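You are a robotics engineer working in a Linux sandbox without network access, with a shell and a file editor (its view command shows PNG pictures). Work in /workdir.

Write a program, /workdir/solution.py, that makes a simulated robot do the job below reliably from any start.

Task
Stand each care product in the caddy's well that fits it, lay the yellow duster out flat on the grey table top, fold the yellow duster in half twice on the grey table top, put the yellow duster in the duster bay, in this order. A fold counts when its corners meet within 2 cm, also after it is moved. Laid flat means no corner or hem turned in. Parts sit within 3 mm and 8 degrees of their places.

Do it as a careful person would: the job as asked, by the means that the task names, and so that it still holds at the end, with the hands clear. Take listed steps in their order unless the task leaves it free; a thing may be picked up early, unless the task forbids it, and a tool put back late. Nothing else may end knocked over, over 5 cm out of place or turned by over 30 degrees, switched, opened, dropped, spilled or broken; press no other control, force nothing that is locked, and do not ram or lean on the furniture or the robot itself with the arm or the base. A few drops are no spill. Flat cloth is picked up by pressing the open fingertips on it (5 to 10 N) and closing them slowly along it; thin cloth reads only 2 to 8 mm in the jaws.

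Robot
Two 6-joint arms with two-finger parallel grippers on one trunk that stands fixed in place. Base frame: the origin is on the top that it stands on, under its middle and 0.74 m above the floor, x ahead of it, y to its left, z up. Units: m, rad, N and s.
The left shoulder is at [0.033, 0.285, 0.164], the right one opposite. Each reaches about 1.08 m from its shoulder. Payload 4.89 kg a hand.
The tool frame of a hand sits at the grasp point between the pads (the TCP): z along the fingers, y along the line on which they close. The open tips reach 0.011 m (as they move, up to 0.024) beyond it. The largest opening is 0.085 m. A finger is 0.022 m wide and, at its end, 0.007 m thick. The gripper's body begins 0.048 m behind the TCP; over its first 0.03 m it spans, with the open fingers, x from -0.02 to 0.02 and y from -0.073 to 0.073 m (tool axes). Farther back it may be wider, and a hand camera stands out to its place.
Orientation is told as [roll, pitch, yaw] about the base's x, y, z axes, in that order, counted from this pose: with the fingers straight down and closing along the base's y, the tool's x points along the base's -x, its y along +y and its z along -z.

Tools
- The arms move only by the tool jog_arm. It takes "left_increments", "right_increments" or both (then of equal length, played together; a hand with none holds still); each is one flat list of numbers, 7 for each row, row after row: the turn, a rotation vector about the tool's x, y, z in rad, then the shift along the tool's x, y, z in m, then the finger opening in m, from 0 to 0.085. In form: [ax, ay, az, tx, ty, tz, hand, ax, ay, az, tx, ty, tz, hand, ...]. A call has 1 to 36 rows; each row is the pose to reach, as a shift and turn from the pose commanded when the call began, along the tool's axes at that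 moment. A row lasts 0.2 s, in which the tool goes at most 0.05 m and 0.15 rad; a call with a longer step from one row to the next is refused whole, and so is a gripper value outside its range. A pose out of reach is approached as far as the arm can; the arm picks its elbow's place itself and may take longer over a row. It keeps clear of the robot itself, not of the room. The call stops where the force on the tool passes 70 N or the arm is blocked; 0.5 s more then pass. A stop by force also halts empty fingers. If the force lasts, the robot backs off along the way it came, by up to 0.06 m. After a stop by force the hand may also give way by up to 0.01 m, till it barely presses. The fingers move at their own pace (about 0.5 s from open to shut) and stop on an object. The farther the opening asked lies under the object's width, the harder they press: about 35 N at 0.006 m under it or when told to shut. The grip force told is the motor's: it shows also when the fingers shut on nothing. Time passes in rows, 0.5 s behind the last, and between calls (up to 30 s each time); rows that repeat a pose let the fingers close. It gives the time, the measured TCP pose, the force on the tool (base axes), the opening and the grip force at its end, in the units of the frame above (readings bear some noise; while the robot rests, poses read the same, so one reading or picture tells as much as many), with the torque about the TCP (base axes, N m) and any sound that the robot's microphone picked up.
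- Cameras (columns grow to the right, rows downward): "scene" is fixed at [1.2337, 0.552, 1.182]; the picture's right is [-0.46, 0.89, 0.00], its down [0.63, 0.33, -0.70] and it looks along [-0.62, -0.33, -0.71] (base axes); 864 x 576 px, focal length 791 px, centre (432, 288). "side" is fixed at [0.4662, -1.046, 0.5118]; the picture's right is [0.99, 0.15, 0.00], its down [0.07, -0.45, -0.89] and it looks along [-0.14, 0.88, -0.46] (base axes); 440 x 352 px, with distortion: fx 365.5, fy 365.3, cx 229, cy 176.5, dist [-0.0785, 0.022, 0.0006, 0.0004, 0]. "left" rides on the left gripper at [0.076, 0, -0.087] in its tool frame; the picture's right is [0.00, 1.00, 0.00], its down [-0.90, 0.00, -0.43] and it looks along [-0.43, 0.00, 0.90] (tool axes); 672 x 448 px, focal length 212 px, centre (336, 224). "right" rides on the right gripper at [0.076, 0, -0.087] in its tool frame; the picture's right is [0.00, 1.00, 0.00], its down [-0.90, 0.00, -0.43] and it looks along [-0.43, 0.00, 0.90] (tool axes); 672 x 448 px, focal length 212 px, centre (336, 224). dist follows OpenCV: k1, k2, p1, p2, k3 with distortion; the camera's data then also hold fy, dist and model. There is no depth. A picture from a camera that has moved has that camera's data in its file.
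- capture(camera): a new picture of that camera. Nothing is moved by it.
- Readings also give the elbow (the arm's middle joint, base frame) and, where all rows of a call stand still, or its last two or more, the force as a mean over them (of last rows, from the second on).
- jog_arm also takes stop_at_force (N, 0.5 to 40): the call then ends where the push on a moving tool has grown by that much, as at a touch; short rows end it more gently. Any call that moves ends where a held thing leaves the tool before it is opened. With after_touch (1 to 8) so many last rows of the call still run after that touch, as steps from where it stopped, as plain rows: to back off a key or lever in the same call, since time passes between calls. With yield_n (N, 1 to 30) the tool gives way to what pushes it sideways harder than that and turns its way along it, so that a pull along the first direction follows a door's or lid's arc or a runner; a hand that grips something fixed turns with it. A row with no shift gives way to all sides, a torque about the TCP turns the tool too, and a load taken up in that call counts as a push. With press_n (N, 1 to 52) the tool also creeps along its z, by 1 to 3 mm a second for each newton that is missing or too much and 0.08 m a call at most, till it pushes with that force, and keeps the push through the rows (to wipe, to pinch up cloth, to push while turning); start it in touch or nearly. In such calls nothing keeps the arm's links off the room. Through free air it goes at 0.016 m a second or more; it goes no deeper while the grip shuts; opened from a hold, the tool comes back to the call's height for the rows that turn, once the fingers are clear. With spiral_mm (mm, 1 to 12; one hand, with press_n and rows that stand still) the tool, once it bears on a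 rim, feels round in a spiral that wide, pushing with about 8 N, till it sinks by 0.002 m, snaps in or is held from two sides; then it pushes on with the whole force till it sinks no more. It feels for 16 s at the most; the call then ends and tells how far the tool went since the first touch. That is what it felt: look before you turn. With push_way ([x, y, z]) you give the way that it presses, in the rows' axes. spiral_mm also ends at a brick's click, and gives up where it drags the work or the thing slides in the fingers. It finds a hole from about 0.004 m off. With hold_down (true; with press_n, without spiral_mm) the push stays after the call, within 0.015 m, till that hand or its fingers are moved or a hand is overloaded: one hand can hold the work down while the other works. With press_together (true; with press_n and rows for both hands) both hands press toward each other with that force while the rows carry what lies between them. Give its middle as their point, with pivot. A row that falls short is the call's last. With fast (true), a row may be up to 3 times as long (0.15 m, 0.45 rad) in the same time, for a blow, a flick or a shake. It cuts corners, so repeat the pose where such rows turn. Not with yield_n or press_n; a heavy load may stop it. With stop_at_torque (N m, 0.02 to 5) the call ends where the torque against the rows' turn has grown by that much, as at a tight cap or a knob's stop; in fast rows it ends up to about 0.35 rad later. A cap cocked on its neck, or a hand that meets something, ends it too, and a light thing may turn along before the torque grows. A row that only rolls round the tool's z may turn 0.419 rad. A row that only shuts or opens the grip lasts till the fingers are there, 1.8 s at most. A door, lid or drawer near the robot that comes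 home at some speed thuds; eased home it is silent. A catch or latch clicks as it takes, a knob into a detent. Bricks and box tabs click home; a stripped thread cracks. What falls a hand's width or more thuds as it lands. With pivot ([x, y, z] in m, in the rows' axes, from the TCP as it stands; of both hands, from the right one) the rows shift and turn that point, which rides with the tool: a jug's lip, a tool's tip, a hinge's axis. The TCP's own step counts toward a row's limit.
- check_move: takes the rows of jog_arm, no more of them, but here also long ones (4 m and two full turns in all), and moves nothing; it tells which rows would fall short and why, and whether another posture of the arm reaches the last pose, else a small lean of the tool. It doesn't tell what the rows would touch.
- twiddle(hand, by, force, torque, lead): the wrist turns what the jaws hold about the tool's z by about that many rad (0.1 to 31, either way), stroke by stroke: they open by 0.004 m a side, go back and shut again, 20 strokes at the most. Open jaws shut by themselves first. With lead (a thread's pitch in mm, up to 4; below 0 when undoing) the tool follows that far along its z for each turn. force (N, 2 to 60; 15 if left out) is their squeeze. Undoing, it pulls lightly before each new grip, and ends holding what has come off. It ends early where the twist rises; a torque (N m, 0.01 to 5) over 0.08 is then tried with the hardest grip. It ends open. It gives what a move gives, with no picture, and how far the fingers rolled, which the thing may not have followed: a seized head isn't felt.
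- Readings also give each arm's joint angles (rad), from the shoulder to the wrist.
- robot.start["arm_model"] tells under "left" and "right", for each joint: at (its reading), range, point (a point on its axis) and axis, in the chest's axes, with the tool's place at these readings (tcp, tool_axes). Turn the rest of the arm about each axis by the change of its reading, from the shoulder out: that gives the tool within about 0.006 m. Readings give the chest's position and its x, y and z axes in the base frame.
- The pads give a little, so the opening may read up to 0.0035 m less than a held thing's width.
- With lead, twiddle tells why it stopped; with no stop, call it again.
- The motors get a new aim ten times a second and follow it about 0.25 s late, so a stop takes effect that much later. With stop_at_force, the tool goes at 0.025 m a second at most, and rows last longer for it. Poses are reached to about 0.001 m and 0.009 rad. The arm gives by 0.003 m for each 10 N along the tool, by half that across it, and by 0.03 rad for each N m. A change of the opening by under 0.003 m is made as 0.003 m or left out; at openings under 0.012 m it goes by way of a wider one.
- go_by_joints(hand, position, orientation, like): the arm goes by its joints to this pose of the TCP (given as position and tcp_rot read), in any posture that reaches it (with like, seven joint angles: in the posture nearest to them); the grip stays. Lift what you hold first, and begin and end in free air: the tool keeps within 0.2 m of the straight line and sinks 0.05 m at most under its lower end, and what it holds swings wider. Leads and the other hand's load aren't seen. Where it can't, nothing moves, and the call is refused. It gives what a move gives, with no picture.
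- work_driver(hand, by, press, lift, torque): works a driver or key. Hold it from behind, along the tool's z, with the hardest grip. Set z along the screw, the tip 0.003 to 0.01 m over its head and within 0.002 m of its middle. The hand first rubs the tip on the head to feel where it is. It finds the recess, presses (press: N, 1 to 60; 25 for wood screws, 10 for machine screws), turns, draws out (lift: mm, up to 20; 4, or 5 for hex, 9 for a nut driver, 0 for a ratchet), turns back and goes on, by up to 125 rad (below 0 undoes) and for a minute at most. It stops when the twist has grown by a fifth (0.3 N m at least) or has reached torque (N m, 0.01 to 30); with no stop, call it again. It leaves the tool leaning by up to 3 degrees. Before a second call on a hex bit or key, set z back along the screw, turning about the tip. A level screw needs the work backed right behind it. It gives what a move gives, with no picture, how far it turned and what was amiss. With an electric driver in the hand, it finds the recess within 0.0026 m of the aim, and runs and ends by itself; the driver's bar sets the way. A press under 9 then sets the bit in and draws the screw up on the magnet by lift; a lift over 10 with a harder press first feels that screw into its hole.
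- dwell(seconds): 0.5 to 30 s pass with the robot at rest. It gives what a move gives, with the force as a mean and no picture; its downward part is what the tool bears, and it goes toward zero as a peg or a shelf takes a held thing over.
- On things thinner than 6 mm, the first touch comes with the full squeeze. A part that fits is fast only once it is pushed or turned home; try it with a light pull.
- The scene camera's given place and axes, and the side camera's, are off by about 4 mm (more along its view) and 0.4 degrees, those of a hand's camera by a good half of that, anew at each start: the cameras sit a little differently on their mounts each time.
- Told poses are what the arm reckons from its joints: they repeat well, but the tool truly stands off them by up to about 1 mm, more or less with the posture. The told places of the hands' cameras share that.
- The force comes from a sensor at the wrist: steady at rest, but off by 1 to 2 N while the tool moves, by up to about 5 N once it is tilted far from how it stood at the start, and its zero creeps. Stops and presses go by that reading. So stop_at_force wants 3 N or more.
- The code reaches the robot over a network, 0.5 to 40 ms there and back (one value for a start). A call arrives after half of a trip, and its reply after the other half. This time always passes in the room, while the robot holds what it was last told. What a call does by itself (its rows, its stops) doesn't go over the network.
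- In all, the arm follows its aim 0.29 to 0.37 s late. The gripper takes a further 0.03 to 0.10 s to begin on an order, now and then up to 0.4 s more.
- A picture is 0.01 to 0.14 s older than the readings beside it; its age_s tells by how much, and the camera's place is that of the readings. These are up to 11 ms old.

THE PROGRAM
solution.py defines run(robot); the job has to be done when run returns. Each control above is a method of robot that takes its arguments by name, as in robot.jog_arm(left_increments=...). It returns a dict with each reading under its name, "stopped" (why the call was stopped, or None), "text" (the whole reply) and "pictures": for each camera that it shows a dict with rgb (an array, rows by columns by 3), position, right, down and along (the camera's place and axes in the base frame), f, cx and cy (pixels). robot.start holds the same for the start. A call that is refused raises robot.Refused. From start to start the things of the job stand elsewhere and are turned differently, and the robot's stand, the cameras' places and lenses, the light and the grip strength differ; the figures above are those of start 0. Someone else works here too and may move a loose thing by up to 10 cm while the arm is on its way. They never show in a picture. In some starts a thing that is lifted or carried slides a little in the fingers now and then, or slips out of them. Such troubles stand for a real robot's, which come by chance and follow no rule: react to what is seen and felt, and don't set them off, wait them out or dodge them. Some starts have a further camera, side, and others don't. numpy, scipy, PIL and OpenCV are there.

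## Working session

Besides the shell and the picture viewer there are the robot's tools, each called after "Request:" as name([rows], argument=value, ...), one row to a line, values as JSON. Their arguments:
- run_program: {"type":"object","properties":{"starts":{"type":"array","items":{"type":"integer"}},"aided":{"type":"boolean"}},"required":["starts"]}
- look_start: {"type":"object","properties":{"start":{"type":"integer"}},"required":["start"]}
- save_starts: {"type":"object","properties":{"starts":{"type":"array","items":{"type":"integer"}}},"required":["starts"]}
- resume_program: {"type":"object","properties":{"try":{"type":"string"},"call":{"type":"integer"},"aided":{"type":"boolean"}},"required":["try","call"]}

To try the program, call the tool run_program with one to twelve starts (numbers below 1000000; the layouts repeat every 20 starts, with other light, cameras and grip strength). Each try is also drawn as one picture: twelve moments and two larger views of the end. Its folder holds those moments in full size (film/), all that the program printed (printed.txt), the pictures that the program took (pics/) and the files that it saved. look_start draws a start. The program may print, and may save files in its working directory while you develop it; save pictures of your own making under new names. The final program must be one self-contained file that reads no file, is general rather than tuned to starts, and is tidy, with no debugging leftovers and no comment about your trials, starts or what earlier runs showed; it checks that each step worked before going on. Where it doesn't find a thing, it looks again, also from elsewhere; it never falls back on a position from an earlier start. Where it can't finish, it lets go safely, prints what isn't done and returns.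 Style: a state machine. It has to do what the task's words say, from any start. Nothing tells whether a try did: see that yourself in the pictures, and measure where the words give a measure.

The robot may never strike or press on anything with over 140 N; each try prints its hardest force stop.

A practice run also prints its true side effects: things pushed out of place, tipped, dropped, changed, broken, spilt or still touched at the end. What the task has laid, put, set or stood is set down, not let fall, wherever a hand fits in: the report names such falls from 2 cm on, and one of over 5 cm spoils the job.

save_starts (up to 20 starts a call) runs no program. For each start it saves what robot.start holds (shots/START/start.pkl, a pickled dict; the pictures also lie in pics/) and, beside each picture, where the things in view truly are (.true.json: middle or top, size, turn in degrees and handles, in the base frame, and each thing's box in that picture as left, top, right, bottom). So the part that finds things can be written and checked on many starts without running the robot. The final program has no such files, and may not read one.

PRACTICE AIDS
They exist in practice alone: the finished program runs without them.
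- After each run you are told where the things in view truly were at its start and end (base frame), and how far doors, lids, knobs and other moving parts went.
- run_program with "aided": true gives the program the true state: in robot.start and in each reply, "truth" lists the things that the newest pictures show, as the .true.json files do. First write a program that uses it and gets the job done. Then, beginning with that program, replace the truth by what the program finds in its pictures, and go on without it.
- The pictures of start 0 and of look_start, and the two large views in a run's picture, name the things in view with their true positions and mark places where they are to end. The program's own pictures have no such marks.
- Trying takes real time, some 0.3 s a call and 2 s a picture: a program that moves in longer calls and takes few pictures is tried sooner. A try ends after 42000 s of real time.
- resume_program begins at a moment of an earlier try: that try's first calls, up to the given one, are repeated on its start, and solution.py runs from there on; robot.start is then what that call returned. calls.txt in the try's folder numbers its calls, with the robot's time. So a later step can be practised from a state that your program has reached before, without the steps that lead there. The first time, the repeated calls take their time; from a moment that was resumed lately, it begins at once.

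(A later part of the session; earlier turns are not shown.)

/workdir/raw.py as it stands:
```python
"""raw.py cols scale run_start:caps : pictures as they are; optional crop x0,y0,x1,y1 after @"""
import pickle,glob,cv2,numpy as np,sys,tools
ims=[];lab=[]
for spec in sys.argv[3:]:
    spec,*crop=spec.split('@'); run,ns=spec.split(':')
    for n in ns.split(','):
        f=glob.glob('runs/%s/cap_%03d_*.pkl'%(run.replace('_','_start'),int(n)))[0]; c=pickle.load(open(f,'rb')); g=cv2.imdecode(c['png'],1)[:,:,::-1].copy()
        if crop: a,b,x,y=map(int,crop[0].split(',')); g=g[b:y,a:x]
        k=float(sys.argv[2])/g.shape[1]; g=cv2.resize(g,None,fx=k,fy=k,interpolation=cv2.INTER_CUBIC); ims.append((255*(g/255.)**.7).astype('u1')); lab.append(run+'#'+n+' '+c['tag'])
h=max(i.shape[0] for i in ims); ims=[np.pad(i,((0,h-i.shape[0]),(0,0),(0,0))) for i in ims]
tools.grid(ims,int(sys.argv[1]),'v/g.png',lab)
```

View /workdir/v/g.png

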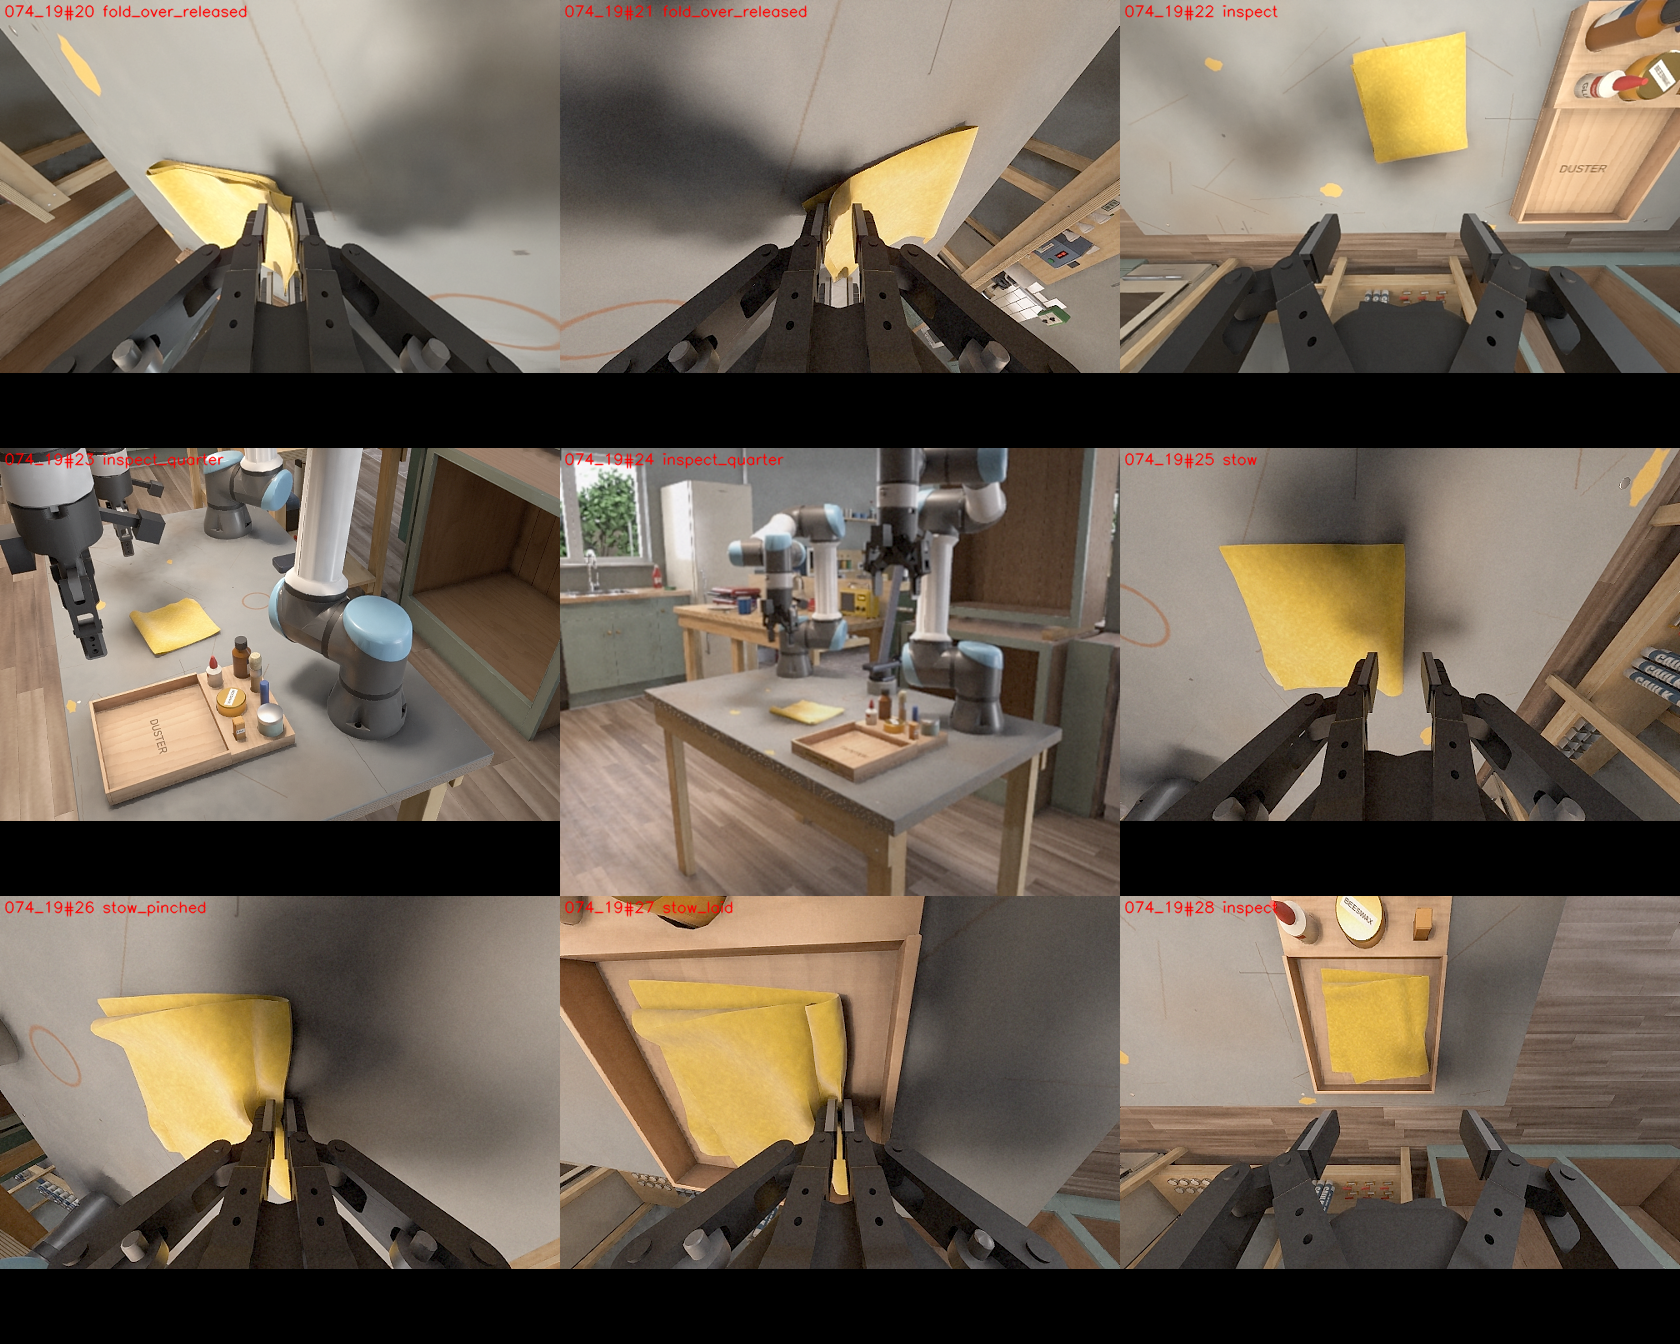

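```bash
cd /workdir; grep -E "RESULT|press_n" runs/074_start19/log.txt | tail -8 | cut -c1-260; echo; for d in runs/062_start* runs/06[3-9]_start* runs/07[0-3]_start*; do grep -E "FOLDED\? 2|STATE STOW|PRINT stow|RESULT stow|RESULT STACK" $d/log.txt 2>/dev/null | grep -B1 -A5 "STATE STOW" | cut -c1-200 | sed "s|^|${d#runs/} |"; done | head -120
```

```text
[363.8 c36] RESULT fold_over 1 laid w [2.2, 2.2] gap 27 [[-4, -7, 11], [-3, 10, 10], [7, -2, 22], [0, 0, 35]]
[366.0 c39] RESULT fold_over 1 released w [18.5, 18.5] gap 17 [[5, -5, 8], [1, 6, 6], [6, -1, 14], [-10, 1, 12]]
[371.0 c44] RESULT STACK table order [3, 1, 0, 2] along [-5.0, 5.0, 8.0, 9.0] side [1.0, -1.0, 8.0, 5.0] z [1.0, 5.0, 6.0, 11.0] gap 18 sides [170.0, 170.0, 165.0, 166.0] dent 9 top 0.026
[379.9 c48]   jog 11 {'press_n': 10.0, 'push_way': [0.0, 0.15625, 0.987717539329944]}  l [0.4062, 0.0215, 0.0275, -1.407, -0.005, -0.304] w 0.0059 F [3.8, 0.1, 9.9]
[379.9 c49] RESULT stow 2 pinched w [5.9] gap 39 [[-3, -2, 0], [-2, -2, -1], [22, -14, -6], [0, -3, 2]]
[387.6 c52] RESULT stow 2 laid w [3.3] gap 50 [[-4, -7, 13], [-11, -8, 11], [21, 29, 10], [-7, -12, 13]]
[398.1 c56] RESULT STACK bay order [1, 2, 3, 0] along [-19.0, 19.0, -23.0, -18.0] side [-16.0, 16.0, -11.0, -9.0] z [11.0, 11.0, 12.0, 13.0] gap 49 sides [179.0, 162.0, 170.0, 170.0] dent 12 top 0.025
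[398.1 c56] RESULT State.HANG

062_start0 [389.4 c209] FOLDED? 2 True gap 28 [[9.75, 4.5, -4.5], [-13.25, -11.5, -0.5], [-0.25, 6.5, 0.5], [3.75, 0.5, 4.5]]
062_start0 [407.6 c221] STATE STOW
062_start0 [415.7 c226] RESULT stow 2 pinched w [6.7] gap 29 [[-2, 1, 0], [-2, 0, 0], [-2, 1, 1], [1, 2, 0]]
062_start0 [418.0 c228] RESULT stow 2 hanging w [3.2] gap 28 [[7, 7, 1], [-12, -14, 4], [-3, 6, 6], [6, 3, 10]]
062_start0 [425.3 c230] RESULT stow 2 laid w [4.0] gap 22 [[-6, 7, 7], [8, -11, 8], [-7, -3, 11], [6, 7, 16]]
062_start0 [431.4 c234] FOLDED? 2 True gap 21 [[-5.5, 7.0, -4.25], [7.5, -10.0, -2.25], [-7.5, -3.0, 0.75], [5.5, 6.0, 5.75]]
062_start0 [723.4 c375] FOLDED? 2 False gap 30 [[-15.75, -10.5, -1.25], [2.25, 3.5, 1.75], [9.25, 5.5, -0.25], [4.25, 1.5, -0.25]]
062_start0 [741.3 c387] STATE STOW
062_start0 [749.3 c392] RESULT stow 2 pinched w [2.1] gap 27 [[-1, 0, 0], [0, -1, 0], [-4, 0, 0], [-5, 0, 0]]
062_start0 [751.7 c394] RESULT stow 2 hanging w [2.1] gap 28 [[-13, -12, 1], [5, 1, 4], [6, 8, 2], [1, 3, 2]]
062_start0 [758.0 c396] RESULT stow 2 laid w [2.1] gap 30 [[8, -16, 10], [5, 5, 11], [-8, 10, 9], [-6, 2, 9]]
062_start0 [762.8 c400] FOLDED? 2 False gap 30 [[9.0, -15.5, -1.25], [5.0, 4.5, 1.75], [-8.0, 9.5, -0.25], [-6.0, 1.5, -0.25]]
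062_start1 [456.9 c242] FOLDED? 2 True gap 20 [[9.25, -3.5, -0.75], [-0.75, -2.5, 1.25], [-2.75, -3.5, -0.75], [-5.75, 9.5, 0.25]]
062_start1 [472.7 c253] STATE STOW
062_start1 [482.7 c258] RESULT stow 2 pinched w [7.2] gap 20 [[-7, -2, 0], [-3, -3, 1], [-7, -3, 0], [-7, -2, 0]]
062_start1 [485.0 c260] RESULT stow 2 hanging w [3.2] gap 19 [[8, -2, 1], [2, -3, 4], [-3, -5, 2], [-8, 9, 2]]
062_start1 [491.1 c262] RESULT stow 2 laid w [4.4] gap 17 [[0, 7, 7], [4, 3, 10], [4, -4, 9], [-10, -7, 8]]
062_start1 [496.1 c266] FOLDED? 2 True gap 18 [[0.75, 7.75, -1.5], [4.75, 2.75, 1.5], [4.75, -4.25, 0.5], [-10.25, -6.25, -0.5]]
062_start12 [643.9 c321] FOLDED? 2 False gap 29 [[10.25, 10.75, 1.0], [10.25, 3.75, 1.0], [-11.75, -7.25, -2.0], [-8.75, -7.25, 0.0]]
062_start12 [661.7 c333] STATE STOW
062_start12 [669.5 c338] RESULT stow 2 pinched w [2.5] gap 28 [[-6, 0, 0], [-5, 0, 0], [-5, 0, 0], [-5, 0, 0]]
062_start12 [671.8 c340] RESULT stow 2 hanging w [2.5] gap 29 [[8, 13, 4], [9, 7, 4], [-10, -10, 1], [-7, -9, 3]]
062_start12 [678.5 c342] RESULT stow 2 laid w [2.5] gap 34 [[-13, 15, 12], [-5, 8, 11], [8, -12, 9], [10, -10, 11]]
062_start12 [682.8 c346] FOLDED? 2 False gap 33 [[-12.5, 14.0, 1.25], [-4.5, 8.0, 0.25], [7.5, -12.0, -1.75], [9.5, -10.0, 0.25]]
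062_start12 [959.5 c473] FOLDED? 2 False gap 35 [[-11.25, -7.0, 4.75], [-11.25, -13.0, -5.25], [13.75, 12.0, -2.25], [8.75, 8.0, 2.75]]
062_start14 [916.6 c447] FOLDED? 2 False gap 25 [[-13.0, 9.25, 2.0], [8.0, -0.75, -6.0], [4.0, -6.75, 10.0], [1.0, -1.75, -6.0]]
062_start14 [935.1 c460] STATE STOW
062_start14 [943.1 c465] RESULT stow 2 pinched w [6.7] gap 25 [[-2, 1, 0], [-2, 0, 0], [-1, 1, 0], [-2, 0, 0]]
062_start14 [945.5 c467] RESULT stow 2 hanging w [2.4] gap 37 [[-18, 7, 8], [6, 2, 1], [13, -9, 22], [-1, 0, 1]]
062_start14 [952.2 c469] RESULT stow 2 laid w [2.9] gap 43 [[-15, -15, 15], [-2, 3, 7], [17, 13, 21], [0, -1, 7]]
062_start14 [956.6 c473] FOLDED? 2 False gap 45 [[-15.25, -15.25, 2.5], [-2.25, 2.75, -6.5], [17.75, 13.75, 10.5], [-0.25, -1.25, -6.5]]
062_start17 [380.0 c211] FOLDED? 2 False gap 25 [[5.75, 8.75, -0.25], [8.75, 1.75, -0.25], [-12.25, -9.25, -0.25], [-2.25, -1.25, 0.75]]
062_start17 [392.1 c219] STATE STOW
062_start17 [400.3 c224] RESULT stow 2 pinched w [6.7] gap 26 [[-6, 5, 0], [-7, 5, 0], [-7, 5, 0], [-6, 6, 0]]
062_start17 [402.6 c226] RESULT stow 2 hanging w [1.9] gap 25 [[4, 9, 1], [8, 3, 1], [-11, -11, 1], [-2, -2, 2]]
062_start17 [408.7 c228] RESULT stow 2 laid w [3.2] gap 21 [[-6, 6, 9], [0, 7, 7], [7, -10, 9], [-1, -4, 8]]
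062_start17 [414.0 c232] FOLDED? 2 True gap 21 [[-6.0, 6.25, 0.0], [0.0, 7.25, -1.0], [7.0, -9.75, 1.0], [-1.0, -3.75, 0.0]]
062_start18 [414.8 c226] FOLDED? 2 True gap 27 [[8.25, 11.0, -2.5], [5.25, -16.0, -2.5], [-7.75, 3.0, -2.5], [-5.75, 2.0, 7.5]]
062_start18 [433.0 c238] STATE STOW
062_start18 [441.7 c243] RESULT stow 2 pinched w [4.0] gap 26 [[0, 0, 0], [0, 1, 0], [0, 0, 0], [2, 0, 0]]
062_start18 [444.1 c245] RESULT stow 2 hanging w [3.2] gap 26 [[5, 12, 2], [8, -14, 1], [-9, 1, 1], [-4, 1, 11]]
062_start18 [450.8 c247] RESULT stow 2 laid w [3.6] gap 28 [[-11, 8, 8], [-1, -7, 7], [-5, -7, 12], [16, 4, 13]]
062_start18 [456.6 c251] FOLDED? 2 True gap 26 [[-10.25, 8.25, -2.25], [-0.25, -5.75, -3.25], [-4.25, -6.75, 1.75], [14.75, 4.25, 3.75]]
062_start18 [748.2 c386] FOLDED? 2 False gap 122 [[6.75, -19.25, -6.75], [-12.25, 50.75, 20.25], [-21.25, 29.75, -6.75], [26.75, -61.25, -6.75]]
062_start19 [381.4 c205] FOLDED? 2 False gap 29 [[12.75, -10.75, -1.75], [7.75, -0.75, 1.25], [-10.25, 5.25, 1.25], [-10.25, 6.25, -0.75]]
062_start19 [395.8 c216] STATE STOW
062_start19 [397.6 c217] PRINT stow: the left hand fell short
062_start19 [400.8 c219] FOLDED? 2 False gap 29 [[12.75, -10.75, -1.75], [7.75, -0.75, 1.25], [-10.25, 5.25, 1.25], [-10.25, 6.25, -0.75]]
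062_start19 [416.8 c230] STATE STOW
062_start19 [425.7 c235] RESULT stow 2 pinched w [4.1] gap 28 [[-3, 1, 0], [-2, 1, 0], [-3, 1, 0], [-2, 1, 0]]
062_start19 [428.1 c237] RESULT stow 2 hanging w [3.0] gap 29 [[15, -7, 1], [8, 2, 4], [-11, 2, 4], [-12, 4, 2]]
062_start19 [434.3 c239] RESULT stow 2 laid w [3.7] gap 21 [[8, 9, 7], [1, 7, 11], [-3, -8, 11], [-4, -8, 9]]
062_start19 [439.4 c243] FOLDED? 2 True gap 20 [[6.75, 8.75, -2.5], [0.75, 6.75, 1.5], [-3.25, -7.25, 1.5], [-4.25, -8.25, -0.5]]
062_start5 [489.3 c262] FOLDED? 2 True gap 28 [[-6.0, -8.0, -1.0], [-6.0, 17.0, 0.0], [12.0, 1.0, -1.0], [-0.0, -10.0, 2.0]]
062_start5 [504.6 c273] STATE STOW
062_start5 [512.4 c278] RESULT stow 2 pinched w [6.0] gap 27 [[2, -2, 0], [2, -2, 0], [2, -2, 0], [2, -1, 0]]
062_start5 [514.7 c280] RESULT stow 2 hanging w [3.6] gap 30 [[-1, -7, 1], [-11, 15, 3], [8, 4, 1], [5, -10, 4]]
062_start5 [520.5 c282] RESULT stow 2 laid w [4.4] gap 25 [[7, 1, 10], [-15, -6, 14], [0, 0, 7], [8, 4, 14]]
062_start5 [526.4 c286] FOLDED? 2 False gap 25 [[7.75, 1.25, -1.5], [-15.25, -5.75, 2.5], [-0.25, 0.25, -3.5], [7.75, 4.25, 2.5]]
062_start5 [546.8 c295] STATE STOW
062_start5 [546.8 c295] PRINT stow: the duster cannot be reached
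071_start4 [474.9 c20] RESULT STACK table order [1, 2, 0, 3] along [-12.0, 15.0, -15.0, -8.0] side [-10.0, 14.0, -2.0, -2.0] z [1.0, 1.0, 2.0, 4.0] gap 36 sides [178.0, 175.0, 165.0, 167.0] dent 13
071_start4 [474.9 c20] STATE STOW
071_start4 [485.9 c26] RESULT stow 0 hanging w [2.0] gap 16 [[-12, -1, 1], [-12, 8, 1], [22, -9, 1], [3, 3, 5]]
071_start4 [492.4 c28] RESULT stow 0 laid w [2.0] gap 13 [[-3, -12, 7], [-13, -12, 7], [14, 15, 7], [4, 9, 12]]
071_start4 [497.8 c32] RESULT STACK bay order [0, 1, 2, 3] along [-14.0, -13.0, 13.0, 7.0] side [-4.0, -14.0, 14.0, 4.0] z [7.0, 7.0, 7.0, 12.0] gap 38 sides [165.0, 163.0, 192.0, 165.0] dent 14
072_start19 [346.1 c19] RESULT STACK table order [2, 3, 1, 0] along [1.0, -1.0, 19.0, 3.0] side [-4.0, 4.0, -315.0, -319.0] z [-15.0, -7.0, 11.0, 13.0] gap 324 sides [163.0, 320.0, 167.0, 311.0] dent 6 top 0.015
072_start19 [346.1 c19] STATE STOW
072_start19 [356.4 c24] RESULT stow 2 pinched w [1.9] gap 324 [[0, 0, 0], [0, 0, 0], [-1, 0, -1], [0, 0, -1]]
072_start19 [361.9 c27] RESULT stow 2 laid w [1.9] gap 173 [[-80, -8, 46], [-85, -2, 34], [78, 4, 9], [86, 7, 13]]
072_start19 [368.8 c33] FOLDED? 2 False gap 172 [[-79.5, -8.0, 20.5], [-84.5, -2.0, 8.5], [77.5, 4.0, -16.5], [86.5, 6.0, -12.5]]
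072_start19 [368.8 c33] RESULT STACK bay order [2, 3, 1, 0] along [-0.0, 0.0, 19.0, 13.0] side [-5.0, 5.0, -166.0, -162.0] z [9.0, 13.0, 34.0, 46.0] gap 172 sides [165.0, 213.0, 178.0, 264.0] dent 30 top 0.057
```

```bash
cd /workdir; ls runs/074_start19 | grep cap | tail -12; python3 raw.py 3 560 074_19:$(ls runs/074_start19 | grep cap | tail -9 | sed 's/cap_0*\([0-9]*\)_.*/\1/' | paste -sd,)
```

```text
cap_017_fold_over_pinched.pkl
cap_018_fold_over_laid.pkl
cap_019_fold_over_laid.pkl
cap_020_fold_over_released.pkl
cap_021_fold_over_released.pkl
cap_022_inspect.pkl
cap_023_inspect_quarter.pkl
cap_024_inspect_quarter.pkl
cap_025_stow.pkl
cap_026_stow_pinched.pkl
cap_027_stow_laid.pkl
cap_028_inspect.pkl
```

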